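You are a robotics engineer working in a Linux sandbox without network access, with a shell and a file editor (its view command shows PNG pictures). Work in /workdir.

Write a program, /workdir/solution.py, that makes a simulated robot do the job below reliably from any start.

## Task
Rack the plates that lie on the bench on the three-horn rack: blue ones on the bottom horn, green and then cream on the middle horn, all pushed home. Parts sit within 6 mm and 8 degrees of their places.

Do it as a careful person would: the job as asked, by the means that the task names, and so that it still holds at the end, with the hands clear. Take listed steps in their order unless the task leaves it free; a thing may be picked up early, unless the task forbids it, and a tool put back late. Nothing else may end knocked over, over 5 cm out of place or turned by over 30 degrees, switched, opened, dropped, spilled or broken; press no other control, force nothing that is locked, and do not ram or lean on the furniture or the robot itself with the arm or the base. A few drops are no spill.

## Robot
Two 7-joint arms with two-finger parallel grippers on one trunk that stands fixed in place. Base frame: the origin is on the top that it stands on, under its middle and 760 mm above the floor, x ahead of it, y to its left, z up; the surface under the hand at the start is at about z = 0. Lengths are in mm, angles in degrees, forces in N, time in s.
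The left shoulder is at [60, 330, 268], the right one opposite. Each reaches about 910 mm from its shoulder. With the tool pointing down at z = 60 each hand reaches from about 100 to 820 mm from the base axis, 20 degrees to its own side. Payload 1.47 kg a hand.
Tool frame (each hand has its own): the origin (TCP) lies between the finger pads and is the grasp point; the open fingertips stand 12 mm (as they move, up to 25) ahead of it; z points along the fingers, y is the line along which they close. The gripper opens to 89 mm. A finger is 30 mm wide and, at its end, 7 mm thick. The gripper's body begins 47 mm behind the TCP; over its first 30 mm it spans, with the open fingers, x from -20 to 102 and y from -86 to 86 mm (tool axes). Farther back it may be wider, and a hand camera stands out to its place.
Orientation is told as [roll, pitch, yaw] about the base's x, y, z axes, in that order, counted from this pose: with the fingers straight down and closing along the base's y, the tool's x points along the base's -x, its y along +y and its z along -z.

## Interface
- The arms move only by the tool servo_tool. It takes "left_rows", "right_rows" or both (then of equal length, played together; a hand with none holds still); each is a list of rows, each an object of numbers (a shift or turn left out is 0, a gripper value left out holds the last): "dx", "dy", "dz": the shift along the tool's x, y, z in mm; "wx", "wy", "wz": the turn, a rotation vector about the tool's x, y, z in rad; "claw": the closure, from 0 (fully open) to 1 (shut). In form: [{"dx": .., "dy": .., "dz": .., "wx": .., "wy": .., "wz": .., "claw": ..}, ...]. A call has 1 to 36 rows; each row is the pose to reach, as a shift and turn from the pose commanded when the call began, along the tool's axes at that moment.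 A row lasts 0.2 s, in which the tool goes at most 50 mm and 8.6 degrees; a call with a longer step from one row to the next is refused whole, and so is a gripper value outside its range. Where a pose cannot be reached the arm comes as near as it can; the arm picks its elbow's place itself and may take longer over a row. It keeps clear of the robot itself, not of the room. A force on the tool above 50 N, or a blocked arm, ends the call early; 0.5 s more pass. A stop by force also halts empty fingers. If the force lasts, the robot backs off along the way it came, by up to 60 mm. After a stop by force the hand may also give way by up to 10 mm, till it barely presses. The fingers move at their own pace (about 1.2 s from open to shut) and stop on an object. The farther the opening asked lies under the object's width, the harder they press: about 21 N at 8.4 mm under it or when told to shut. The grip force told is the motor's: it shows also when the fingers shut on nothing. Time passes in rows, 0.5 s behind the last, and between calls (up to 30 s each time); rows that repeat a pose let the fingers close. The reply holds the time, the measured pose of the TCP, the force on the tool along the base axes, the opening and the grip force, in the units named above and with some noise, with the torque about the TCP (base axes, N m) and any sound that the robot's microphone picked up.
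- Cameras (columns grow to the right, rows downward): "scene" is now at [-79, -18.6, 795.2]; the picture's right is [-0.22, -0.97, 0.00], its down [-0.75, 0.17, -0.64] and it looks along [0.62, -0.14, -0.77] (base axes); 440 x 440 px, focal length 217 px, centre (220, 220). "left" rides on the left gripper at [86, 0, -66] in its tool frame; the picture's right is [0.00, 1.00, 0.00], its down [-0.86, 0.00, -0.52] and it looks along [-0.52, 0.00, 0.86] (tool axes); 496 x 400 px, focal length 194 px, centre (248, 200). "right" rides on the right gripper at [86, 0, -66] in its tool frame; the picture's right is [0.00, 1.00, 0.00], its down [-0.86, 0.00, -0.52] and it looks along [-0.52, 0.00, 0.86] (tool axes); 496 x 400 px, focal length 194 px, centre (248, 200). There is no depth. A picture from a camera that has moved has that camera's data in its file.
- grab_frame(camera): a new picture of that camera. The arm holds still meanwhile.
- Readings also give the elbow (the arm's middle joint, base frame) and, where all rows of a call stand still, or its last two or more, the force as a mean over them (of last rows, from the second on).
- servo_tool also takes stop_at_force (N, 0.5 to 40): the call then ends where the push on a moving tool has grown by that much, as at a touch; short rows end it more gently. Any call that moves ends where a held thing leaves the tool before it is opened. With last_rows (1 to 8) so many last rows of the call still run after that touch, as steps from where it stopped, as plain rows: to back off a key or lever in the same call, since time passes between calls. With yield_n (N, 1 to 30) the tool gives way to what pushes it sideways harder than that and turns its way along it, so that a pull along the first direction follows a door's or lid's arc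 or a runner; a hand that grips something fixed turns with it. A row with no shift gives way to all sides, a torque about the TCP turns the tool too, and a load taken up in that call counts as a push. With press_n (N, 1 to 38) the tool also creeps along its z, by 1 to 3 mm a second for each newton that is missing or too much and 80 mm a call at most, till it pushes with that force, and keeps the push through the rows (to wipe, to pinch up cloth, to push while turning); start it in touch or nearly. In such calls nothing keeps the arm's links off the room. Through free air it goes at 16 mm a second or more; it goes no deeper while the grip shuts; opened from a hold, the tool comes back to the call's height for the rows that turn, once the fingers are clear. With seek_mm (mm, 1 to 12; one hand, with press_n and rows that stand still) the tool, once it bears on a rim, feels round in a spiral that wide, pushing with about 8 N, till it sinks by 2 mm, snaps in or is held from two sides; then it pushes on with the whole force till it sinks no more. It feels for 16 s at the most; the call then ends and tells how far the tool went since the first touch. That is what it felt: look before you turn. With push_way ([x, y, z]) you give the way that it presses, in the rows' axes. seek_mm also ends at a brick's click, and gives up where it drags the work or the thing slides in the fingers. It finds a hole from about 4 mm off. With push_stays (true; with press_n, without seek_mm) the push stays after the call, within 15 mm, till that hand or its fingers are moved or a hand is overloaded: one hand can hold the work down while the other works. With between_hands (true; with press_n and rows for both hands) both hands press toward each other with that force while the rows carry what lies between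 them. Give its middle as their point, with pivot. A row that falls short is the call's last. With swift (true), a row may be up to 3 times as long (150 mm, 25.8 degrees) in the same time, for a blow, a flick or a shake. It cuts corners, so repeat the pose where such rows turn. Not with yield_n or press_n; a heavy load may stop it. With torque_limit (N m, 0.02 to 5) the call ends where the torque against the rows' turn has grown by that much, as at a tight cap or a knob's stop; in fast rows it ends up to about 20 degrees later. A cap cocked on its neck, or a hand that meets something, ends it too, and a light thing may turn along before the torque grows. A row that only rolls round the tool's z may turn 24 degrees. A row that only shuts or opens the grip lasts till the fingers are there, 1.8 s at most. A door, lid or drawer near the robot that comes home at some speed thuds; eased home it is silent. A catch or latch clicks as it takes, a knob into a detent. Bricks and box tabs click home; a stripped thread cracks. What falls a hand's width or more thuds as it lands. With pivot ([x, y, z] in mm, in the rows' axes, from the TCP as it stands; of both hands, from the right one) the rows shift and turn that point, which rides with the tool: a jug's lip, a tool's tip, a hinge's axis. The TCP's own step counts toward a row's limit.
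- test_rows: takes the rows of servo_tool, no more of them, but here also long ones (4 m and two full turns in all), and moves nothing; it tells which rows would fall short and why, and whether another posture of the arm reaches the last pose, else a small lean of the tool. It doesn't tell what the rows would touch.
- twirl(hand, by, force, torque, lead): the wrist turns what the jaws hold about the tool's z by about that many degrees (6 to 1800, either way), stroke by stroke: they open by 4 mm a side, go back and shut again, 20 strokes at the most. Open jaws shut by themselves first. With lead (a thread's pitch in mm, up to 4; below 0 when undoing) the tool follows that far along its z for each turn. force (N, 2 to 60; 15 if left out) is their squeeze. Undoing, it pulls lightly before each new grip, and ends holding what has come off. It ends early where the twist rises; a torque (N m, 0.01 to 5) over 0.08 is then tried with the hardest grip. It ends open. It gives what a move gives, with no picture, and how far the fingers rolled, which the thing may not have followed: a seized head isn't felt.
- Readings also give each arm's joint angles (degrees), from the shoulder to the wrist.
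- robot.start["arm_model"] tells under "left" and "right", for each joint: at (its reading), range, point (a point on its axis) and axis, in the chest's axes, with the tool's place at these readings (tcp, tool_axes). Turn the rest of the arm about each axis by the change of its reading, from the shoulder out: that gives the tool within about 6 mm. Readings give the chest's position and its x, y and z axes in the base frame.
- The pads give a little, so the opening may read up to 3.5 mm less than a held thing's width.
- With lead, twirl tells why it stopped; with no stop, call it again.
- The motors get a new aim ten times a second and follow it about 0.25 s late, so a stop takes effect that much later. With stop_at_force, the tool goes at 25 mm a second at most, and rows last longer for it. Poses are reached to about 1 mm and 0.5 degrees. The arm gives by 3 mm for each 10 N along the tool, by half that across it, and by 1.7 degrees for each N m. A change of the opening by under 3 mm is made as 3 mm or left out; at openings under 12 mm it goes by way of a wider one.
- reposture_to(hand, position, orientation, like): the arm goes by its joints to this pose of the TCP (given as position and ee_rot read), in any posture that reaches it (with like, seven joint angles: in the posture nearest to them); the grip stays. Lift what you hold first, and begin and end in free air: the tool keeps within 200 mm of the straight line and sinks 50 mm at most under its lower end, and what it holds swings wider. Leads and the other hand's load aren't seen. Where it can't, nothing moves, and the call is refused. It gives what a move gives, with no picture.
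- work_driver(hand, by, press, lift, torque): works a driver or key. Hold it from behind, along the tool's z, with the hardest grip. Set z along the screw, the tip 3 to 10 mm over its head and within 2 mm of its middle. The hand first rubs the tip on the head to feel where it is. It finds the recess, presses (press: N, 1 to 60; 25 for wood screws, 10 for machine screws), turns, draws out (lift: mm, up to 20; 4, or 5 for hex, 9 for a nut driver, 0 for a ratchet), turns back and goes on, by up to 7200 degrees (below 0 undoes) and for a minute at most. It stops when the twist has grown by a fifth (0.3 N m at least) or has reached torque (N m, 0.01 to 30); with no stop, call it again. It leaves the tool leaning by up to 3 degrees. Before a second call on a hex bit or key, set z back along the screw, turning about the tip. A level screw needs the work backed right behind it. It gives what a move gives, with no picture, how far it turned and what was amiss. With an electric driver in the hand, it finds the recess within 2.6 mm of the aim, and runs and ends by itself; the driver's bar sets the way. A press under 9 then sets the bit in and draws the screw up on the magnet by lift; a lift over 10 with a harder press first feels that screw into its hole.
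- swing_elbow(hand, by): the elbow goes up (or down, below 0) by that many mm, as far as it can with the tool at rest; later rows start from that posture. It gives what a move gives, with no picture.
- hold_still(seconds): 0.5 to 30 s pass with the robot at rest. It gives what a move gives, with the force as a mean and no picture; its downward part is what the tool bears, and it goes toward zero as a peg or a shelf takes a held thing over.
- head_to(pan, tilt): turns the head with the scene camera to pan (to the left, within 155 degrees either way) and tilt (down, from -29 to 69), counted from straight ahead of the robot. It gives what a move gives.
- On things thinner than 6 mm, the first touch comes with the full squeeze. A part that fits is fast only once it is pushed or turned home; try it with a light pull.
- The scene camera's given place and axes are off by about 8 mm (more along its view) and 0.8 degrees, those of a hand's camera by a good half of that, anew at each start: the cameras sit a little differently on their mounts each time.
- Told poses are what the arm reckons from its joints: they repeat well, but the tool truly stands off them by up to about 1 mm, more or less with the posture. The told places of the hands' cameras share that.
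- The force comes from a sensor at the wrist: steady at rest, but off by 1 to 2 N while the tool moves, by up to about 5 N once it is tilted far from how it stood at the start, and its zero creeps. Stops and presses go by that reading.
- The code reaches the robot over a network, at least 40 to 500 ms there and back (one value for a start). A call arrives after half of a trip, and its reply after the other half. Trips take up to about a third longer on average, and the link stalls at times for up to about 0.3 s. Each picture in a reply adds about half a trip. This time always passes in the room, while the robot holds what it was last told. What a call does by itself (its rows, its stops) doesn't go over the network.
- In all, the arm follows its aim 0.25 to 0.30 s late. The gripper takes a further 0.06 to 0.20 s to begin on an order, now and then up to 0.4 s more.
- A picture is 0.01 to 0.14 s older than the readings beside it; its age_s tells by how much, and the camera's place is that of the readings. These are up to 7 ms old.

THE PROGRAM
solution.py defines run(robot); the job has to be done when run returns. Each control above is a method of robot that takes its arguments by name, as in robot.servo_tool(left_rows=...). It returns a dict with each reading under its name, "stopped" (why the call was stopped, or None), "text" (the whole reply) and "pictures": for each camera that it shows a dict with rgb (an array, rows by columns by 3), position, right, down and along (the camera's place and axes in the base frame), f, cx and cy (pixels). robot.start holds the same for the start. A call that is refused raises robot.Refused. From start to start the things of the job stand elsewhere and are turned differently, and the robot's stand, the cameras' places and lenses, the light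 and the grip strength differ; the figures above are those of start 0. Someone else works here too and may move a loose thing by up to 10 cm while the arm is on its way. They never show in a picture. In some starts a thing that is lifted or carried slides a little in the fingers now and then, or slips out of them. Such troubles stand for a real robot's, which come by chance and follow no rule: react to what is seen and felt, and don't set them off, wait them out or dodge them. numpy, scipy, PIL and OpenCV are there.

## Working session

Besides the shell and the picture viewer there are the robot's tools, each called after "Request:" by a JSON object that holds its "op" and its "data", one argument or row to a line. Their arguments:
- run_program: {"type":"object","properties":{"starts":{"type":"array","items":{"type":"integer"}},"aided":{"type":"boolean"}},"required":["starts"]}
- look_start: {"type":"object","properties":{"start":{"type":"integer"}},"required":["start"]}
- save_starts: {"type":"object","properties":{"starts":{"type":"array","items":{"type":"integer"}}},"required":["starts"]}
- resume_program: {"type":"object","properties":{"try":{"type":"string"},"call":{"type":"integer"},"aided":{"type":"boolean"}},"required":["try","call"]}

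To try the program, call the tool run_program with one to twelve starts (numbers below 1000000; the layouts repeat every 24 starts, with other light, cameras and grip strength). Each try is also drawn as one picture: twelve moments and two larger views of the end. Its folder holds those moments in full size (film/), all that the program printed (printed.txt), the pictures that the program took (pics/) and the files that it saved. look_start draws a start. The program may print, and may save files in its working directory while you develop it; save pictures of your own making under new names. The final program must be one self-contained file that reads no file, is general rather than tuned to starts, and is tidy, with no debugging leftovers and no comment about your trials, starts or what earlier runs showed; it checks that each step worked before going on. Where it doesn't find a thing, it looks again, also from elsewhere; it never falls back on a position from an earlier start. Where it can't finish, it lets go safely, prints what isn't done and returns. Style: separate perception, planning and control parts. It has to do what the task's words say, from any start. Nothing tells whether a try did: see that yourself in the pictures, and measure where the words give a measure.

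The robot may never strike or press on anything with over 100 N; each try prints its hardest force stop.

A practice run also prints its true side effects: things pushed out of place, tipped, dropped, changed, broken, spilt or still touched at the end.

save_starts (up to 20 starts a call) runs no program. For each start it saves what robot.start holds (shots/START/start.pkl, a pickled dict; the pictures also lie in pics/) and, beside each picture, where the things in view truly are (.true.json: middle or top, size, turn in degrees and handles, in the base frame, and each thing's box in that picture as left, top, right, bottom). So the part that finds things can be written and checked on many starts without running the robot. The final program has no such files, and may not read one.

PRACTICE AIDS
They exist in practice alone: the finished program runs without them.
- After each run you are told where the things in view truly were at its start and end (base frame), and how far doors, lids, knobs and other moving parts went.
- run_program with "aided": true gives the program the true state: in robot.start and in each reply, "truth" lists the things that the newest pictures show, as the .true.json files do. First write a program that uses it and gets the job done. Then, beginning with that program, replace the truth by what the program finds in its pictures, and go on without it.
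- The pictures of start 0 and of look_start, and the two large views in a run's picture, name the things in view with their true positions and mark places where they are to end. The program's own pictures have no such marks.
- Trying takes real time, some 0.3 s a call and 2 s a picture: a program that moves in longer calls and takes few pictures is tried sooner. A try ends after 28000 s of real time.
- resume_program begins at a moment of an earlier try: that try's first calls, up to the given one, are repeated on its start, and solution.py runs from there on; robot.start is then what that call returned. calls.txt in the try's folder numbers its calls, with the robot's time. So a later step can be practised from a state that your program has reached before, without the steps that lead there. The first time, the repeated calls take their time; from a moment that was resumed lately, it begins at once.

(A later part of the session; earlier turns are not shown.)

View /workdir/pics/heads.png

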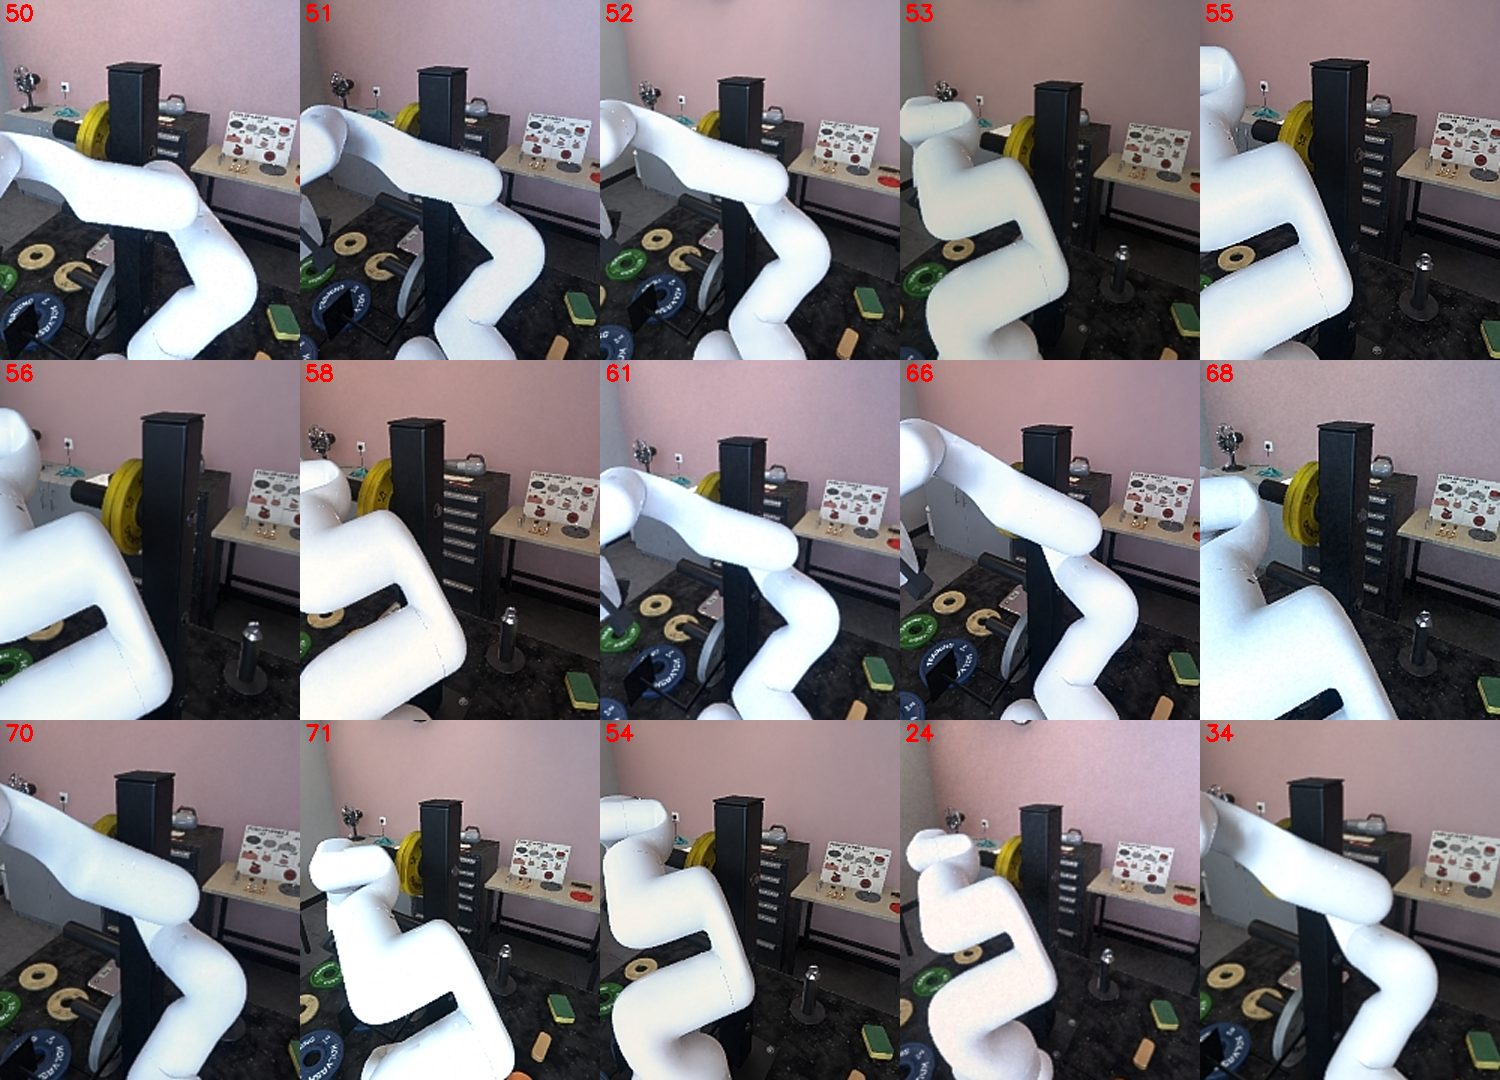

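```bash
cd /workdir; ls; wc -l src/*; cat src/a_base.py; cat src/b_sight.py
```

```text
build.sh
buildx.sh
calls.log
carve.py
colstat.py
dev.py
e1.py
e2.py
e3.py
e4.py
e5.py
geo.py
kin.py
lib0.py
mont.py
pics
runs
shots
solution.py
src
start0
t1.py
t10.py
t11.py
t2.py
t3.py
t4.py
t5.py
t6.py
t7.py
t8.py
t9.py
  172 src/a_base.py
  166 src/b_sight.py
  270 src/c_plan.py
  182 src/c_ways.py
  130 src/d_body.py
   31 src/dbg.py
  230 src/e_job.py
   12 src/expgeo.py
    1 src/model0.py
   33 src/x_aided.py
   28 src/x_ajob.py
   20 src/x_carve.py
   16 src/x_exp.py
   35 src/x_prep.py
 1326 total
"""Rack the weight plates: blue on the bottom horn, green and then cream on the middle horn.

A plate that lies flat is lifted with one finger in its hole and one on its rim. The left hand
stands it upright, the right hand takes it over by its faces, threads it on the horn and pushes
it home with a finger on either side of the horn. Lengths are in mm, forces in N.
"""
from dataclasses import dataclass

import cv2
import numpy as np
from scipy.ndimage import gaussian_filter1d, map_coordinates
from scipy.optimize import least_squares
from scipy.spatial.transform import Rotation

# ======================================================================================
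# The parts and small geometry helpers
# ======================================================================================


@dataclass(frozen=True)
class Kind:
    """One size of plate."""
    name: str
    radius: float
    thickness: float
    weight: float
    horn: str
    pinch: float        # how far from its middle the faces are pinched
    reach: float        # how far from its shoulder an arm can lift it
    tint: tuple         # weights of red, green and blue that set it off from the bench


BLUE = Kind("blue", 95.0, 19.0, 19.6, "bottom", 74.0, 590.0, (-0.9, 0.0, 1.0))
GREEN = Kind("green", 80.0, 15.0, 9.8, "middle", 60.0, 750.0, (-0.45, 1.0, -0.45))
CREAM = Kind("cream", 67.5, 12.5, 4.9, "middle", 54.0, 750.0, (0.6, 0.2, -0.5))
KINDS = (BLUE, GREEN, CREAM)        # in racking order

HOLE_RADIUS = 25.5
RIM_EDGE = 3.5                      # radius of the rim's round edges
PAD_IN_HOLE = 20.9                  # from the hole's middle to a finger pad that lies against its wall
FULL_OPENING = 89.0
CAMERA = np.array([86.0, 0.0, -66.0])      # in the tool frame

X, Y, Z = np.eye(3)
TOOL_DOWN = np.diag([-1.0, 1.0, -1.0])


def unit(v):
    v = np.asarray(v, float)
    return v / np.linalg.norm(v, axis=-1, keepdims=True)


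def turn(axis, degrees):
    return Rotation.from_rotvec(unit(axis) * np.radians(degrees)).as_matrix()


def level(degrees):
    """The level unit vector with this bearing."""
    return turn(Z, degrees) @ X


def bearing_of(v):
    return np.degrees(np.arctan2(v[1], v[0]))


def tool_axes(z, y):
    """Tool orientation with the fingers along z, closing along y."""
    z = unit(z)
    y = unit(y - z * (y @ z))
    return np.column_stack([np.cross(y, z), y, z])


def fingertip(opening):
    """How far the fingertips stand ahead of the TCP."""
    return float(np.interp(opening, [0, 20, 40, 62, 75, 89], [25.0, 25.0, 23.8, 20.6, 17.2, 12.0]))


@dataclass(frozen=True)
class Pose:
    p: np.ndarray
    R: np.ndarray

    def moved(self, shift):
        return Pose(self.p + shift, self.R)

    def back(self, distance):
        return self.moved(-distance * self.R[:, 2])

    def point(self, local):
        return self.p + self.R @ np.asarray(local, float)

    def towards(self, other, share):
        twist = Rotation.from_matrix(self.R.T @ other.R).as_rotvec()
        return Pose(self.p + share * (other.p - self.p), self.R @ Rotation.from_rotvec(share * twist).as_matrix())

    def angle_to(self, other):
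        return np.degrees(Rotation.from_matrix(self.R.T @ other.R).magnitude())


def sweep(way, step, angle):
    """The poses along a chain of poses, without its first, at most step and angle apart."""
    poses = []
    for a, b in zip(way, way[1:]):
        count = max(1, int(np.ceil(max(np.linalg.norm(b.p - a.p) / step, a.angle_to(b) / angle))))
        poses += [a.towards(b, (k + 1) / count) for k in range(count)]
    return poses


@dataclass
class Plate:
    """A plate that lies on the bench; xy is its middle, lift how much higher it seems to lie."""
    kind: Kind
    xy: np.ndarray
    lift: float = 0.0

    @property
    def centre(self):
        return np.array([*self.xy, self.kind.thickness / 2 + self.lift])

    def is_near(self, other, distance):
        return self.kind is other.kind and np.linalg.norm(self.xy - other.xy) < distance


@dataclass
class Horn:
    tip: np.ndarray
    axis: np.ndarray        # from the post to the tip
    seat: float             # how far behind the tip the next plate's back comes to rest
    count: int = 0          # plates racked on it

    RADIUS = 24.0
    LENGTH = 160.0

    def at(self, depth):
        return self.tip - depth * self.axis

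    @property
    def left(self):
        return unit(np.cross(Z, self.axis))

    @property
    def up(self):
        return np.cross(self.axis, self.left)


@dataclass
class Rack:
    """The rack's frame lies on the bench under the horn tips, with x along the horns."""
    frame: Pose
    horns: dict

    TIP_HEIGHT = {"bottom": 155.0, "middle": 394.0, "top": 610.0}
    SEAT = {"bottom": 132.0, "middle": 158.0, "top": 121.0}
    LOAD = {"bottom": (95.0, 115.0), "middle": (80.0, 40.0), "top": (88.0, 88.0)}     # radii before and behind that
    RISE = 3.0

    @classmethod
    def at(cls, x, y, yaw):
        frame = Pose(np.array([x, y, 0.0]), turn(Z, yaw))
        axis = frame.R @ turn(Y, -cls.RISE) @ X
        return cls(frame, {name: Horn(frame.point([0, 0, z]), axis, cls.SEAT[name])
                           for name, z in cls.TIP_HEIGHT.items()})


class Setback(Exception):
    """A step did not work out."""


class OutOfReach(Setback):
    """An arm has no way to do a step."""


# ======================================================================================
# Perception: plates, the rack and the cameras' mounts, from pictures
# ======================================================================================


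class View:
    """A picture and where it was taken. mount is the camera's error: a shift and a turn in its own axes."""

    def __init__(self, picture, mount, on_hand=True):
        axes = np.column_stack([picture[key] for key in ("right", "down", "along")])
        self.told = Pose(np.array(picture["position"], float), Rotation.from_matrix(axes).as_matrix())
        self.mount, self.f = mount, picture["f"]
        self.middle = np.array([picture["cx"], picture["cy"]]) - 0.5
        self.rgb = np.asarray(picture["rgb"], np.float32)
        self.size = np.array(self.rgb.shape[1::-1])
        self.free_rows = self.middle[1] + 0.09 * self.f if on_hand else self.size[1]      # fingers show below

    def eye(self, mount=None):
        mount = self.mount if mount is None else mount
        return Pose(self.told.point(mount[:3]), self.told.R @ Rotation.from_rotvec(np.radians(mount[3:])).as_matrix())

    def project(self, points, mount=None):
        eye = self.eye(mount)
        local = (points - eye.p) @ eye.R
        return self.middle + self.f * local[..., :2] / np.maximum(local[..., 2:], 1e-3)

    def shows(self, pixels, border=1.0):
        return ((pixels >= border) & (pixels <= [self.size[0] - 1 - border, self.free_rows - 1 - border])).all(axis=-1)

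    def colours(self, pixels):
        where = np.moveaxis(pixels[..., ::-1], -1, 0)
        return np.stack([map_coordinates(self.rgb[..., c], where, order=1, mode="nearest") for c in range(3)], axis=-1)


@dataclass
class Trace:
    """Points on a thing's outline and the edges found for them in a view."""
    view: View
    points: np.ndarray
    edges: np.ndarray
    outward: np.ndarray
    share: float            # of the outline

    @classmethod
    def follow(cls, view, points, normals, reach, strength, least):
        """Takes the strongest edge within reach pixels of each point; strength rates changes of colour."""
        pixels = view.project(points)
        seen = view.shows(pixels, reach / 2)
        pixels, points = pixels[seen], points[seen]
        outward = unit(view.project(points + 0.1 * normals[seen]) - pixels)
        steps = np.arange(-reach - 2, reach + 2.1, 0.5)
        colours = view.colours(pixels[:, None] + steps[:, None] * outward[:, None])
        profile = strength(2 * gaussian_filter1d(colours, 1.6, axis=1, order=1))[:, 3:-3]
        peak = np.clip(profile.argmax(axis=1), 1, profile.shape[1] - 2)
        before, top, after = (profile[np.arange(len(peak)), peak + k] for k in (-1, 0, 1))
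        found = (top > least) & (top > np.maximum(before, after))
        offset = steps[3:-3][peak] + 0.25 * (after - before) / np.maximum(2 * top - before - after, 1e-6)
        edges = pixels + offset[:, None] * outward
        return cls(view, points[found], edges[found], outward[found], found.sum() / len(seen))

    def misses(self, shift=0.0, mount=None):
        """How far the edges lie outside the outline, in pixels, with the thing shifted so."""
        return np.einsum("na,na->n", self.edges - self.view.project(self.points + shift, mount), self.outward)


def robust_fit(misses, guess, noise=0.5):
    return least_squares(misses, guess, loss="cauchy", f_scale=noise, x_scale="jac", max_nfev=40).x


def plate_outline(kind, centre, normal, eye, count=90):
    """Points and outward normals along the silhouette of a plate, whose rim has round edges."""
    first = unit(np.cross(normal, X if abs(normal[0]) < 0.9 else Y))
    angles = np.linspace(0, 2 * np.pi, count, endpoint=False)[:, None]
    radial = np.cos(angles) * first + np.sin(angles) * np.cross(normal, first)
    points, normals = [], []
    for face in (normal, -normal):
        core = centre + (kind.radius - RIM_EDGE) * radial + (kind.thickness / 2 - RIM_EDGE) * face
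        up, out = (core - eye) @ face, np.einsum("na,na->n", core - eye, radial)
        across = unit(up[:, None] * radial - out[:, None] * face) * np.sign(up)[:, None]
        keep = across @ face >= 0
        points.append((core + RIM_EDGE * across)[keep])
        normals.append(across[keep])
    return np.vstack(points), np.vstack(normals)


def likeness(kind, colours, bench):
    """From 0 to 1: how much these colours look like that kind of plate beside a bench of this colour."""
    red, green, blue = np.moveaxis(np.log((colours + 8) / (bench + 8)), -1, 0)
    leafy = green - (red + blue) / 2
    tests = {"blue": [(blue - red - 0.28) / 0.16, (0.16 - leafy) / 0.1],
             "green": [(leafy - 0.2) / 0.12],
             "cream": [(red - blue - 0.17) / 0.12, (green - 0.5) / 0.3, (0.22 - leafy) / 0.08]}[kind.name]
    return np.clip(0.5 + np.min(tests, axis=0), 0, 1)


def trace_plate(view, plate, reach):
    points, normals = plate_outline(plate.kind, plate.centre, Z, view.eye().p)
    return Trace.follow(view, points, normals, reach, lambda change: -change @ plate.kind.tint, 3.0)


def fit_plate(view, plate, leeway):
    """The plate where its outline fits the picture, or None where it does not."""
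    for reach in (10, 6, 4, 3):
        trace = trace_plate(view, plate, reach)
        if trace.share < 0.3:
            return None
        shift = robust_fit(lambda v: np.r_[trace.misses(v), np.full(20, (plate.lift + v[2]) / leeway / 4)], np.zeros(3),
                           reach / 6)
        plate = Plate(plate.kind, plate.xy + shift[:2], plate.lift + shift[2])
    return plate if trace.share * np.mean(np.abs(trace.misses(shift)) < 1.2) > 0.38 else None


def find_plates(view, leeway=2.0):
    """The plates that lie flat on the bench in this view; leeway is how far off the camera's height may be."""
    cell = 4.0
    x, y = np.meshgrid(np.arange(-100, 950, cell), np.arange(-1100, 700, cell), indexing="ij")
    pixels = view.project(np.stack([x, y, np.full_like(x, 15.0)], axis=-1))
    seen = view.shows(pixels)
    if seen.sum() < 1000:
        return []
    colours = view.colours(pixels)
    darker = colours[seen][colours[seen].sum(axis=1) < np.percentile(colours[seen].sum(axis=1), 60)]
    bench = np.median(darker, axis=0)
    radii = cell * np.hypot(*np.mgrid[-30:31, -30:31])
    plates = []
    for kind in KINDS:
        like = likeness(kind, colours, bench) * seen

        def mean_over(inner, outer):
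            kernel = ((radii >= inner) & (radii < outer)).astype(float)
            shown, alike = (cv2.filter2D(a, -1, kernel / kernel.sum(), borderType=cv2.BORDER_CONSTANT)
                            for a in (seen.astype(float), like))
            return alike / np.maximum(shown, 0.6)

        score = (mean_over(HOLE_RADIUS + 6, kind.radius - 3) - 0.8 * mean_over(kind.radius + 6, kind.radius + 20)
                 - 0.3 * mean_over(0, HOLE_RADIUS - 6))
        while score.max() > 0.35:
            at = np.unravel_index(score.argmax(), score.shape)
            score[np.hypot(x - x[at], y - y[at]) < 1.5 * kind.radius] = 0
            plates.append(fit_plate(view, Plate(kind, np.array([x[at], y[at]])), leeway))
    return [plate for plate in plates if plate]


def calibrate(views, leeway):
    """The mount of a hand's camera that makes the plates agree between its views."""
    plates, sightings = [], []
    for view in views:
        for plate in find_plates(view, leeway):
            same = [k for k, known in enumerate(plates) if known.is_near(plate, 50)]
            if not same:
                plates.append(plate)
            sightings.append((same[0] if same else len(plates) - 1, plate, view))
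    if len(sightings) - len(plates) < 5:
        raise Setback("too few plates are in view to calibrate the camera")
    kinds = [KINDS.index(plate.kind) for plate in plates]
    traces = [(k, np.r_[plates[k].xy - plate.xy, -plate.lift], trace_plate(view, plate, 3)) for k, plate, view in sightings]

    def misses(v):
        mount, swell, shifts = v[:6], v[6:9], np.c_[v[9:].reshape(-1, 2), np.zeros(len(plates))]
        return np.concatenate([trace.misses(apart + shifts[k], mount) - swell[kinds[k]] for k, apart, trace in traces]
                              + [mount / 20, swell / 5])

    guess = np.r_[views[0].mount, np.zeros(3 + 2 * len(plates))]
    return robust_fit(misses, least_squares(misses, guess, loss="soft_l1", x_scale="jac", max_nfev=10).x)[:6]
```

```bash
cd /workdir; cat src/c_plan.py
```

```text
# ======================================================================================
# Planning: arm postures and free ways
# ======================================================================================


class Arm:
    """Kinematics of one arm and a hull of balls round it. Works on many postures at once."""

    def __init__(self, start, hand):
        model = start["arm_model"][hand]
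        chest = Pose(np.array(start["chest position"]), np.array(start["chest axes"]).T)
        self.at = np.array(model["at"])
        self.low, self.high = np.array(model["range"]).T
        self.points = np.array([chest.point(p) for p in model["point"]])
        self.axes = unit(np.array(model["axis"]) @ chest.R.T)
        self.tool = Pose(chest.point(model["tcp"]), chest.R @ np.array(model["tool_axes"]).T)
        self.cross = np.array([np.cross(np.eye(3), axis) for axis in self.axes])
        self.shoulder = self.points[0]
        self.link_balls = self._link_balls(1 if hand == "left" else -1)

    def _link_balls(self, side):
        """Rows of (link, x, y, z, radius). The links bend out along the joints' axes; the arms mirror each other."""
        shoulder, elbow, wrist, flange = self.points[[1, 3, 5, 6]]
        upper, z = unit(self.points[2] - shoulder), self.tool.R[:, 2]
        fore = self.axes[4] * np.sign(self.axes[4] @ (wrist - elbow))
        bend = wrist - 268 * fore
        a2, a4, a6 = side * self.axes[[1, 3, 5]]
        balls = [(1, shoulder - 70 * a2, 62), (1, shoulder + 110 * upper - 70 * a2, 62),
                 (1, shoulder + 120 * upper, 58), (1, shoulder + 190 * upper, 54),
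                 (2, (shoulder + 230 * upper + elbow) / 2, 54), (2, elbow - 15 * a4, 58), (2, elbow + 35 * a4, 54),
                 (3, elbow + 78 * a4, 58), (3, (elbow + bend) / 2 + 80 * a4, 52), (3, bend + 75 * a4, 58),
                 (3, bend + 30 * a4, 54), (3, bend - 8 * a4, 56), (3, wrist - 215 * fore, 50),
                 (3, wrist - 165 * fore, 48), (4, wrist - 120 * fore + 15 * a6, 48),
                 (4, wrist - 65 * fore + 55 * a6, 42), (4, wrist + 48 * a6, 48), (5, wrist - 12 * a6, 50),
                 (5, flange - 100 * z, 50), (5, flange - 50 * z, 47), (5, flange, 45)]
        return np.array([[link, *centre, radius] for link, centre, radius in balls])

    @staticmethod
    def hand_balls(opening):
        """Rows of (x, y, z, radius) in the tool frame: body, camera, knuckles and, the last four, fingers."""
        side = opening / 2
        pairs = [(20, -85, 38), (side * 0.6 + 38, -58, 22), (side + 10, -28, 18),
                 (side + 3, fingertip(opening) - 13, 15)]
        return np.array([(0, 0, -120, 44), (45, 0, -78, 28), (84, 0, -66, 26)]
                        + [(0, sign * y, z, radius) for y, z, radius in pairs for sign in (-1, 1)], float)

    def _links(self, q):
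        """Each link's turn and shift from its place in the model."""
        angle = np.radians(np.atleast_2d(q) - self.at)[:, :, None, None]
        own = np.eye(3) + np.sin(angle) * self.cross + (1 - np.cos(angle)) * (self.cross @ self.cross)
        own_shift = self.points - np.einsum("njab,jb->nja", own, self.points)
        R, t = own.copy(), own_shift.copy()
        for j in range(1, 7):
            t[:, j] = t[:, j - 1] + np.einsum("nab,nb->na", R[:, j - 1], own_shift[:, j])
            R[:, j] = R[:, j - 1] @ own[:, j]
        return R, t

    def pose(self, q):
        R, t = self._links(q)
        return Pose(R[0, 6] @ self.tool.p + t[0, 6], R[0, 6] @ self.tool.R)

    def balls(self, q, hand):
        """Middles, radii and links of the arm's balls and of the given balls in the tool frame."""
        R, t = self._links(q)
        link = np.r_[self.link_balls[:, 0], np.full(len(hand), 6)].astype(int)
        centres = np.vstack([self.link_balls[:, 1:4], self.tool.p + hand[:, :3] @ self.tool.R.T])
        radii = np.r_[self.link_balls[:, 4], hand[:, 3]]
        return np.einsum("nmab,mb->nma", R[:, link], centres) + t[:, link], radii, link

    def step(self, q, goal):
        """The least joint motion toward the goal; also the error before it and the Jacobian."""
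        R, t = self._links(q)
        tcp = R[:, 6] @ self.tool.p + t[:, 6]
        axes = np.einsum("njab,jb->nja", R, self.axes)
        arms = tcp[:, None] - np.einsum("njab,jb->nja", R, self.points) - t
        J = np.concatenate([np.cross(axes, arms) / 300, axes], axis=2).transpose(0, 2, 1)
        twist = Rotation.from_matrix(goal.R @ (R[:, 6] @ self.tool.R).transpose(0, 2, 1)).as_rotvec()
        error = np.c_[(goal.p - tcp) / 300, twist]
        Jt = J.transpose(0, 2, 1)
        change = (Jt @ np.linalg.solve(J @ Jt + 1e-3 * np.eye(6), error[:, :, None]))[:, :, 0]
        change /= np.maximum(1, np.abs(change).max(axis=1, keepdims=True) / 0.35)
        return np.clip(q + np.degrees(change), self.low, self.high), np.linalg.norm(error, axis=1), J

    def postures(self, goal, seeds):
        """The different postures for this pose that the seeds lead to."""
        q = seeds
        for _ in range(40):
            q, error, _ = self.step(q, goal)
        q = q[error < 1e-3]
        return q[np.unique(np.round(q / 7), axis=0, return_index=True)[1]]

    def follow(self, q, poses):
        """The postures through which the servo takes the arm, and how much ease each start leaves.

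        Ease is the least room to a joint's limit or a singular posture, in about degrees."""
        trail, ease = [], np.full(len(q), np.inf)
        for pose in poses:
            for _ in range(3):
                q, error, J = self.step(q, pose)
            room = np.minimum(q - self.low, self.high - q).min(axis=1)
            nimble = 150 * np.linalg.svd(J, compute_uv=False)[:, -1]
            ease = np.minimum(ease, np.where(error < 4e-3, np.minimum(room, nimble), -1))
            trail.append(q)
        return np.stack(trail, axis=1), ease


class Room:
    """What the arms must keep clear of, as boxes and cylinders."""

    def __init__(self):
        self.boxes, self.cylinders = [], []
        base = Pose(np.zeros(3), np.eye(3))
        self.add_box(base, (-90, -40, 0), (45, 40, 860))                # the head's mast
        self.add_box(base, (-900, 440, 0), (900, 1200, 170))            # things on the bench, left and right
        self.add_box(base, (-900, -1200, 0), (100, -490, 220))
        self.add_box(base, (-900, -1200, 0), (560, -800, 40))

    def add_box(self, frame, low, high):
        low, high = np.array(low, float), np.array(high, float)
        self.boxes.append((frame.point((low + high) / 2), frame.R, (high - low) / 2))

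    def add_cylinder(self, a, b, radius):
        self.cylinders.append(((a + b) / 2, unit(b - a), np.linalg.norm(b - a) / 2, radius))

    def add_rack(self, rack, spare=0.0):
        """The post and its foot, the sign on its bracket and the horns with their plates."""
        for low, high in (((-248, -39, 0), (-170, 39, 775)), ((-295, -92, 0), (-125, 92, 20)),
                          ((-32, 173, 120), (-22, 267, 234)), ((-200, 208, 155), (-25, 224, 190)),
                          ((-205, 0, 155), (-185, 224, 190))):
            self.add_box(rack.frame, np.array(low) - spare, np.array(high) + spare)
        for name, horn in rack.horns.items():
            for depth, radius in ((0, Horn.RADIUS), (horn.seat, rack.LOAD[name][0]),
                                  (rack.SEAT[name], rack.LOAD[name][1])):
                self.add_cylinder(horn.at(depth - spare), horn.at(Horn.LENGTH + 15), radius + spare)

    def distance(self, points):
        nearest = np.full(points.shape[:-1], np.inf)
        for centre, R, half in self.boxes:
            out = np.abs((points - centre) @ R) - half
            nearest = np.minimum(nearest, np.linalg.norm(np.maximum(out, 0), axis=-1) + np.minimum(out.max(-1), 0))
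        for centre, axis, half, radius in self.cylinders:
            along = (points - centre) @ axis
            across = np.linalg.norm(points - centre - along[..., None] * axis, axis=-1) - radius
            along = np.abs(along) - half
            nearest = np.minimum(nearest, np.hypot(np.maximum(along, 0), np.maximum(across, 0))
                                 + np.minimum(np.maximum(along, across), 0))
        return nearest


class Planner:
    """Plans for one arm while the other stands still."""

    PLATE_TOPS = 20.0
    MARGIN = 14.0
    EASE = 14.0

    def __init__(self, arm, room, other, other_q, opening, rng, hand_margin):
        self.arm, self.room, self.rng, self.hand_margin = arm, room, rng, hand_margin
        self.hand = Arm.hand_balls(opening)
        centres, radii, _ = other.balls(other_q, Arm.hand_balls(FULL_OPENING))
        columns = [a.shoulder - Z * drop for a in (arm, other) for drop in (0, 70, 140, 210)]
        self.fixed = np.vstack([centres[0], columns]), np.r_[radii, [60] * len(columns)]

    def _gaps(self, q):
        """For each posture, each ball's distance to the room, the other arm and the arm itself."""
        centres, radii, link = self.arm.balls(q, self.hand)
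        gaps = np.minimum(self.room.distance(centres), centres[..., 2] - self.PLATE_TOPS)
        inner, fore = link <= 2, link == 3
        for chosen, others, other_radii in ((link >= 3, *self.fixed),
                                            (inner, self.fixed[0][:-8], self.fixed[1][:-8]),
                                            (link >= 5, centres[:, None, inner], radii[inner]),
                                            (link == 6, centres[:, None, fore], radii[fore] - 10)):
            apart = np.linalg.norm(centres[:, chosen, None] - others, axis=-1) - other_radii
            gaps[:, chosen] = np.minimum(gaps[:, chosen], apart.min(axis=2))
        return gaps - radii

    def clearance(self, q):
        return self._gaps(q).min(axis=1)

    def rate(self, q, way, slack=0.0):
        """For each posture, the cost of following the way from it by the servo; infinite where it can't."""
        trail, ease = self.arm.follow(q, [way[0]] + sweep(way, 35, 9))
        gaps = self._gaps(trail.reshape(-1, 7)).reshape(*trail.shape[:2], -1).min(axis=1)
        links, hand = gaps[:, :-len(self.hand)].min(axis=1), gaps[:, -len(self.hand):-4].min(axis=1)
        twisted = np.maximum(0, np.abs(trail[..., [2, 4]]).max(axis=1) - [35, 70]) @ [0.4, 0.1]
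        cost = 0.06 * np.maximum(0, 55 - links) ** 2 + np.maximum(0, 30 - hand) + 2 * np.maximum(0, 30 - ease) + twisted
        room = np.min([links - self.MARGIN, hand - self.hand_margin, ease - self.EASE], axis=0)
        return np.where(room > -slack, cost, np.inf)

    def postures_for(self, way, now, tries=80):
        """Postures at the way's first pose from which the servo can follow it: (cost, posture), best first."""
        toward = way[0].p - self.arm.shoulder
        upright = np.array([bearing_of(toward), 0, 0, 90, 0, 60, 0])
        seeds = np.vstack([now, upright + self.rng.uniform(-1, 1, (tries, 7)) * [50, 40, 70, 50, 150, 70, 170]])
        q = self.arm.postures(way[0], np.clip(seeds, self.arm.low, self.arm.high))
        if len(q):
            q = q[(self.clearance(q) > self.MARGIN) & (np.abs(q[:, 2]) < 100) & (q[:, 5] > 0)]
        if not len(q):
            return []
        cost = self.rate(q, way) + np.linalg.norm((q - now) * [1, 1, 1, 1, 0.7, 0.7, 0.4], axis=1) / 8
        return [(cost[i], q[i]) for i in np.argsort(cost) if np.isfinite(cost[i])]

    def choose(self, ways, now):
        """The handiest of these ways and the postures that lead to its start, or None."""
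        options = [(cost, k, q) for k, way in enumerate(ways) for cost, q in self.postures_for(way, now)[:2]]
        for _, k, q in sorted(options, key=lambda option: option[0])[:4]:
            path = self.route(now, q)
            if path is not None:
                return ways[k], path
        return None

    def route(self, start, goal):
        """Postures from start to goal between which the joints can move straight, or None."""
        ends = np.array([start, goal])
        at_ends = self._gaps(ends) - 2

        def free(a, b):
            """No ball comes nearer to anything than it is at the ends, and farther from these it has room to spare."""
            q = np.linspace(a, b, int(np.abs(b - a).max() / 2.0) + 2)
            from_ends = np.abs(q[:, None] - ends).max(axis=2)[..., None]
            wanted = (at_ends + 0.4 * np.maximum(0, from_ends - 5)).min(axis=1)
            return bool((self._gaps(q) > np.minimum(wanted, 2 * self.MARGIN)).all())

        if free(start, goal):
            return [start, goal]
        path = self._connect(start, goal, free)
        if path is None:
            return None
        for _ in range(3):
            path = [q for a, b in zip(path, path[1:]) for q in (a, (a + b) / 2)] + [goal]
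            short, at = [start], 0
            while at < len(path) - 1:
                at = next((k for k in range(len(path) - 1, at + 1, -1) if free(path[at], path[k])), at + 1)
                short.append(path[at])
            path = short
        return path

    def _connect(self, start, goal, free):
        """Grows a tree of postures from either end until the two meet."""
        trees = [([start], [None]), ([goal], [None])]
        low = np.maximum(np.minimum(start, goal) - 70, self.arm.low + 8)
        high = np.minimum(np.maximum(start, goal) + 70, self.arm.high - 8)

        def grow(tree, target):
            nodes, parents = tree
            near = int(np.argmin(np.linalg.norm(np.array(nodes) - target, axis=1)))
            reach = np.linalg.norm(target - nodes[near])
            new = nodes[near] + (target - nodes[near]) * min(1.0, 35 / max(reach, 1e-6))
            if not free(nodes[near], new):
                return False
            nodes.append(new)
            parents.append(near)
            return True

        def branch(tree):
            at, path = len(tree[0]) - 1, []
            while at is not None:
                path.append(tree[0][at])
                at = tree[1][at]
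            return path

        for attempt in range(1500):
            mine, other = trees[attempt % 2], trees[1 - attempt % 2]
            if grow(mine, self.rng.uniform(low, high)):
                while grow(other, mine[0][-1]):
                    if np.allclose(other[0][-1], mine[0][-1]):
                        return branch(trees[0])[::-1] + branch(trees[1])[1:]
        return None
```

```bash
cd /workdir; cat src/c_ways.py; cat src/d_body.py
```

```text
# ======================================================================================
# Planning: the tool's ways
# ======================================================================================

HANDOVER = np.array([440.0, -80.0, 220.0])      # the plate's middle; its faces look left and right
HOVER = 130.0
FERRY_HEIGHT = 45.0
PUSH_OPENING = 62.0
PUSH_POINT = np.array([-15.0, 0.0, fingertip(PUSH_OPENING)])      # between the fingertips' leading corners
PUSH_SLANT = {"bottom": (52, 37), "middle": (58, 58)}      # at the tip and at the post; clear of sign and horns
STANDOFF = 45.0                                 # from the horn's tip to a held plate, while that is measured


def from_above(x, y, z, bearing, lean=0.0):
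    """The tool pointing down with its camera toward the bearing, and leaning that way."""
    out = level(bearing)
    return Pose(np.array([x, y, z], float), tool_axes(-Z + np.tan(np.radians(lean)) * out, np.cross(out, Z)))


LOOKOUT = {"left": from_above(510, 230, 420, 0, 13), "right": from_above(530, -440, 420, 0, 13)}
CALIBRATION_POSES = {
    "left": [from_above(560, 130, 200, 70), from_above(560, -60, 170, -10), from_above(560, -20, 260, -90),
             from_above(470, 60, 150, -140, -15)],
    "right": [from_above(600, -280, 200, 70), from_above(600, -400, 170, -10), from_above(600, -360, 260, -90),
              from_above(560, -200, 150, -140, -15)]}


def sighting(horn, bearing, height, glance, distance=215.0):
    """A pose that shows the horn's tip, given the camera's bearing off the horn, its height angle and side-glance."""
    out = turn(Z, bearing) @ turn(horn.left, -height) @ unit(horn.axis * [1, 1, 0])
    aim = turn(Z, glance) @ -out
    R = tool_axes(aim, np.cross(Z, aim)) @ turn(Y, 14)
    return Pose(horn.at(15) + distance * out - R @ CAMERA, R)


def rack_sightings(rack):
    """Poses that show the rack: the first its yellow plates, the others the two lower horns."""
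    top, middle, bottom = (rack.horns[name] for name in ("top", "middle", "bottom"))
    return [sighting(top, 55, -15, 15, 270), sighting(middle, 85, 5, 0), sighting(middle, 60, -30, 10),
            sighting(middle, 30, 5, 25), sighting(bottom, 25, 15, 30), sighting(bottom, 55, 15, 5)]


def ring_width(kind):
    return kind.radius - PAD_IN_HOLE


def ring_opening(kind):
    return min(FULL_OPENING, ring_width(kind) + 16)


def ring_grip(plate, bearing, flip):
    """One finger in the hole, the other on the rim at this bearing, their tips just over the bench."""
    out = level(bearing)
    middle = (plate.kind.radius + PAD_IN_HOLE) / 2
    return Pose(np.array([*plate.xy, fingertip(ring_width(plate.kind)) + 1.5]) + middle * out, tool_axes(-Z, flip * out))


def over(grip):
    """Where the camera sees the whole plate before the grip."""
    return grip.back(HOVER).moved(-30 * grip.R[:, 0])


def presenting(kind, flip):
    """The ring grip once the plate stands upright at the handover, held from below."""
    flat = Plate(kind, np.zeros(2))
    grip, upright = ring_grip(flat, 90, flip), turn(X, -90)
    return Pose(HANDOVER + upright @ (grip.p - flat.centre), upright @ grip.R)


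def lifting_way(plate, bearing, flip):
    """Over the plate, grip, lift, carry it flat, stand it upright and draw back."""
    grip, upright = ring_grip(plate, bearing, flip), presenting(plate.kind, flip)
    flat = ring_grip(Plate(plate.kind, HANDOVER[:2] + [20, 40]), 90, flip).moved(80 * Z)
    return [over(grip), grip, grip.moved(70 * Z), flat, upright, upright.back(90)]


def free_bearings(plate, others, room):
    """The bearings at which the outer finger has room beside the rim."""
    bearings = []
    for bearing in np.arange(0, 360, 30):
        out = level(bearing)
        finger = [plate.centre + (plate.kind.radius + a) * out + b * np.cross(Z, out)
                  for a in (6, 22) for b in (-15, 0, 15)]
        gaps = [np.linalg.norm((finger - other.centre)[:, :2], axis=1).min() - other.kind.radius for other in others]
        if min(gaps + [room.distance(np.array(finger)).min()]) > 5:
            bearings.append(bearing)
    return bearings


def pinch(kind, centre, normal):
    """The upright plate held by its faces near its top, with the hand leaning to its left."""
    left = unit(np.cross(Z, normal))
    up = np.cross(normal, left)
    return Pose(centre + kind.pinch * turn(normal, -5) @ up, tool_axes(-left - up, normal))


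def threading_depth(horn):
    return min(32.0, horn.seat - 38)


def hanging_way(kind, horn):
    """Up to the presented plate, pinch, carry it round the sign, thread it on and draw back."""
    take, on = pinch(kind, HANDOVER, Y), pinch(kind, horn.at(threading_depth(horn)), horn.axis)
    lane = horn.at(-125) + 200 * horn.left
    lane[2] = max(lane[2], HANDOVER[2])
    return [take.back(110), take, pinch(kind, lane, horn.axis), pinch(kind, horn.at(-90), horn.axis),
            pinch(kind, horn.at(-STANDOFF), horn.axis), on, on.back(80), on.back(80).moved(70 * horn.axis)]


def pushing(kind, horn, depth):
    """The fingers astride the horn with their tips at this depth, the hand coming from its upper left."""
    across = turn(horn.axis, -np.interp(depth, [5, 105], PUSH_SLANT[kind.horn])) @ horn.up
    R = tool_axes(-across - 0.35 * horn.axis, np.cross(horn.axis, across))
    return Pose(horn.at(depth) + 10 * across - R @ PUSH_POINT, R)


def pushing_way(kind, horn):
    """Before the horn, astride its tip, and on to where the plate is home."""
    return [pushing(kind, horn, depth) for depth in (-45, 5, horn.seat - kind.thickness)]


def crowding(plate, others, room, a, b):
    """How little room the plate and the hand over it have on straight tracks from a to b; 0 if enough."""
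    points = a[..., None, :] + np.linspace(0, 1, 20)[:, None] * (b - a)[..., None, :]

    def off_room(z):
        return room.distance(np.concatenate([points, np.full_like(points[..., :1], z)], axis=-1))

    gaps = [np.linalg.norm(points - other.xy, axis=-1) - other.kind.radius for other in others]
    gap = np.min(gaps + [off_room(10), off_room(70)], axis=0) - plate.kind.radius
    headroom = np.min([off_room(z) for z in (110, 170, 240, 380)], axis=0)
    return 0.1 * np.maximum(0, 20 - gap) + 0.3 * np.maximum(0, -gap) + np.maximum(0, 12 - 0.1 * headroom)


def ferrying_track(plate, others, room, shoulders):
    """Points over the bench, clear of the other plates if it can be, that lead to a free place that both hands reach."""
    def grid(xs, ys):
        return np.stack(np.meshgrid(xs, ys), axis=-1).reshape(-1, 2)

    def cost(a, b):
        return np.linalg.norm(b - a, axis=-1) * (1 + crowding(plate, others, room, a, b).mean(axis=-1))

    goals = grid(np.arange(440, 591, 25), np.arange(-160, 181, 30))
    reaches = np.linalg.norm(goals[:, None] - shoulders[:, :2], axis=2)
    goals = goals[(reaches < min(plate.kind.reach - 25, 640)).all(axis=1) & (np.linalg.norm(goals - plate.xy, axis=1) > 40)]
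    bends = grid(np.arange(440, 701, 35), np.arange(-760, 241, 50))
    total = (cost(plate.xy, bends)[:, None] + cost(bends[:, None], goals[None])
             + 1000 * crowding(plate, others, room, goals, goals)[:, 0] + 0.5 * np.linalg.norm(goals - HANDOVER[:2], axis=1))
    bend, goal = np.unravel_index(total.argmin(), total.shape)
    return [plate.xy, bends[bend], goals[goal]]


def wrist_side(xy, shoulder, rack):
    """Where the wrist likes to be beside this spot: toward the shoulder if it is far, away from the horns if near."""
    inward = shoulder - [*xy, shoulder[2]]
    far = np.clip((np.linalg.norm(inward) - 640) / 150, 0, 1)
    near_horns = np.clip((300 - np.linalg.norm(xy - rack.frame.p[:2])) / 120, 0, 1)
    return far * unit(inward) + near_horns * rack.frame.R @ [0.8, 0.6, 0]


def ferrying_way(kind, track, bearing, flip, shoulder, rack):
    """Over the plate, grip, carry it low along the track, set it down and rise."""
    bearings = np.unwrap([bearing_of(xy - shoulder[:2]) for xy in track], period=360)
    grips = [ring_grip(Plate(kind, xy), bearing + turned, flip) for xy, turned in zip(track, bearings - bearings[0])]
    hover = over(grips[0]).moved(45 * wrist_side(track[0], shoulder, rack))
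    return [hover, grips[0].moved(32 * Z), grips[0], *(grip.moved(FERRY_HEIGHT * Z) for grip in grips),
            grips[-1], grips[-1].moved(90 * Z)]


def dragging_way(plate, others, room, shoulder, rack, lean, flip):
    """Over the plate, the shut fingers down into its hole, draw it to a handier spot and rise.

    The fingers rise a little while they draw, since they would wedge the plate against the bench otherwise."""
    side = wrist_side(plate.xy, shoulder, rack)
    side = unit(side + 0.1 * level(bearing_of(shoulder[:2] - plate.xy)))
    swerves = np.arange(-75, 76, 15)
    goals = np.array([plate.xy + 70 * level(bearing_of(side) + swerve)[:2] for swerve in swerves])
    goal = goals[np.argmin(crowding(plate, others, room, plate.xy, goals).mean(axis=1) + np.abs(swerves) / 100)]
    R = tool_axes(-np.tan(np.radians(lean)) * side - Z, flip * side)
    hook = Pose(np.array([*plate.xy, 2.5 + 7 * abs(R[2, 1])]) - fingertip(0) * R[:, 2], R)
    drawn = hook.moved([*(goal - plate.xy), 5])
    return [over(hook), hook, drawn, drawn.back(70)]
# ======================================================================================
# Control: the robot's motions
# ======================================================================================

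OTHER = {"left": "right", "right": "left"}


class Body:
    """The robot's controls in terms of poses, with the latest readings."""

    ROWS = 36
    HOP = 50.0              # most degrees that a joint turns in one change of posture

    def __init__(self, robot):
        self.robot, self.reading = robot, dict(robot.start)
        self.arms = {hand: Arm(robot.start, hand) for hand in OTHER}
        self.room = Room()
        self.rng = np.random.default_rng(0)

    def pose(self, hand):
        R = Rotation.from_euler("xyz", self.reading[f"{hand}_ee_rot"], degrees=True).as_matrix() @ TOOL_DOWN
        return Pose(np.array(self.reading[f"{hand}_position"]), R)

    def joints(self, hand):
        return np.array(self.reading[f"{hand}_joint angles"])

    def opening(self, hand):
        return self.reading[f"{hand}_finger_gap"]

    def force(self, hand):
        return np.array(self.reading[f"{hand}_contact_force"])

    def torque(self, hand):
        """About the TCP, in N mm."""
        return 1000 * np.array(self.reading[f"{hand}_torque"])

    def lost_touch(self):
        """Whether the last call ended because a thing came away from the fingers."""
        return "left the tool" in (self.reading["stopped"] or "")

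    def picture(self, camera):
        return self.robot.grab_frame(camera=camera)["pictures"][camera]

    def turn_head(self, pan, tilt):
        self.reading.update(self.robot.head_to(pan=pan, tilt=tilt))

    def rest(self, seconds=0.5):
        self.reading.update(self.robot.hold_still(seconds=seconds))

    def _play(self, hand, rows, **options):
        """Plays the rows; tells whether they ran to their end."""
        self.reading.update(self.robot.servo_tool(**{f"{hand}_rows": rows}, **options))
        return not self.reading["stopped"]

    def _rows(self, hand, poses):
        now = self.pose(hand)
        return [dict(zip(("dx", "dy", "dz", "wx", "wy", "wz"),
                         map(float, [*(pose.p - now.p) @ now.R, *Rotation.from_matrix(now.R.T @ pose.R).as_rotvec()])))
                for pose in poses]

    def grip(self, hand, opening):
        """Opens or shuts the fingers to this width; 0 squeezes."""
        return self._play(hand, [{"claw": float(np.clip(1 - opening / FULL_OPENING, 0, 1))}] * 2)

    def glide(self, hand, way, speed=150.0, **options):
        """Takes the tool through these poses with a soft start and stop; tells whether it got there."""
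        step = speed * 0.2
        ahead = sweep([self.pose(hand)] + list(way), step / 4, min(8.0, step / 5) / 4)
        while ahead:
            most = 4 * (self.ROWS - 6)
            count = int(np.ceil(len(ahead) / np.ceil(len(ahead) / most)))
            part, ahead = ahead[:count], ahead[count:]
            picks, at = [], 0
            while at < count:
                at += min(4, len(picks) + 1, max(1, int(np.sqrt(2 * (count - at)))), count - at)
                picks.append(part[at - 1])
            if not self._play(hand, self._rows(hand, picks), **options):
                return False
        return True

    def feel(self, hand, way, force, speed=25.0):
        """Goes slowly through these poses until the push has grown by this force; tells whether it did."""
        way = [self.pose(hand)] + list(way)
        length = sum(np.linalg.norm(b.p - a.p) for a, b in zip(way, way[1:]))
        ahead = sweep(way, np.clip(length / (self.ROWS - len(way)), speed * 0.2, 40), 7.0)
        return not all(self._play(hand, self._rows(hand, ahead[at:at + self.ROWS]), stop_at_force=float(force))
                       for at in range(0, len(ahead), self.ROWS))

    def nudge(self, hand, shift):
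        """Shifts the tool's aim a little, on top of whatever it presses with, and lets it settle."""
        local = shift @ self.pose(hand).R
        return self._play(hand, [dict(zip(("dx", "dy", "dz"), map(float, share * local))) for share in (0.5, 1, 1, 1)])

    def _hop(self, hand, q):
        pose = self.arms[hand].pose(q)
        angles = Rotation.from_matrix(pose.R @ TOOL_DOWN).as_euler("xyz", degrees=True)
        self.reading.update(self.robot.reposture_to(hand=hand, position=pose.p.tolist(),
                                                    orientation=angles.tolist(), like=q.tolist()))

    def _repose(self, hand, path):
        """Takes the arm through these postures by its joints; tells whether it kept to them."""
        for a, b in zip(path, path[1:]):
            for q in np.linspace(a, b, int(np.ceil(np.abs(b - a).max() / self.HOP)) + 1)[1:]:
                before = self.joints(hand)
                try:
                    self._hop(hand, q)
                    if self.reading["stopped"]:
                        self._hop(hand, before)
                        raise Setback(f"something blocks the {hand} arm")
                except self.robot.Refused:
                    return False
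                planned, reached = self.arms[hand].balls(np.array([q, self.joints(hand)]), Arm.hand_balls(0))[0]
                if np.linalg.norm(planned - reached, axis=1).max() > 25:
                    return False
        return True

    def approach(self, hand, ways, hand_margin=10.0):
        """Brings the empty hand to the start of the handiest of these ways, in a posture that can follow it."""
        for _ in range(5):
            planner = Planner(self.arms[hand], self.room, self.arms[OTHER[hand]], self.joints(OTHER[hand]),
                              self.opening(hand), self.rng, hand_margin)
            choice = planner.choose(ways, self.joints(hand))
            if choice is None:
                raise OutOfReach(f"the {hand} arm has no free way")
            way, path = choice
            if self._repose(hand, path) and np.isfinite(planner.rate(self.joints(hand)[None], way, slack=7)[0]):
                return way
        raise Setback(f"the {hand} arm did not come to its posture")
```

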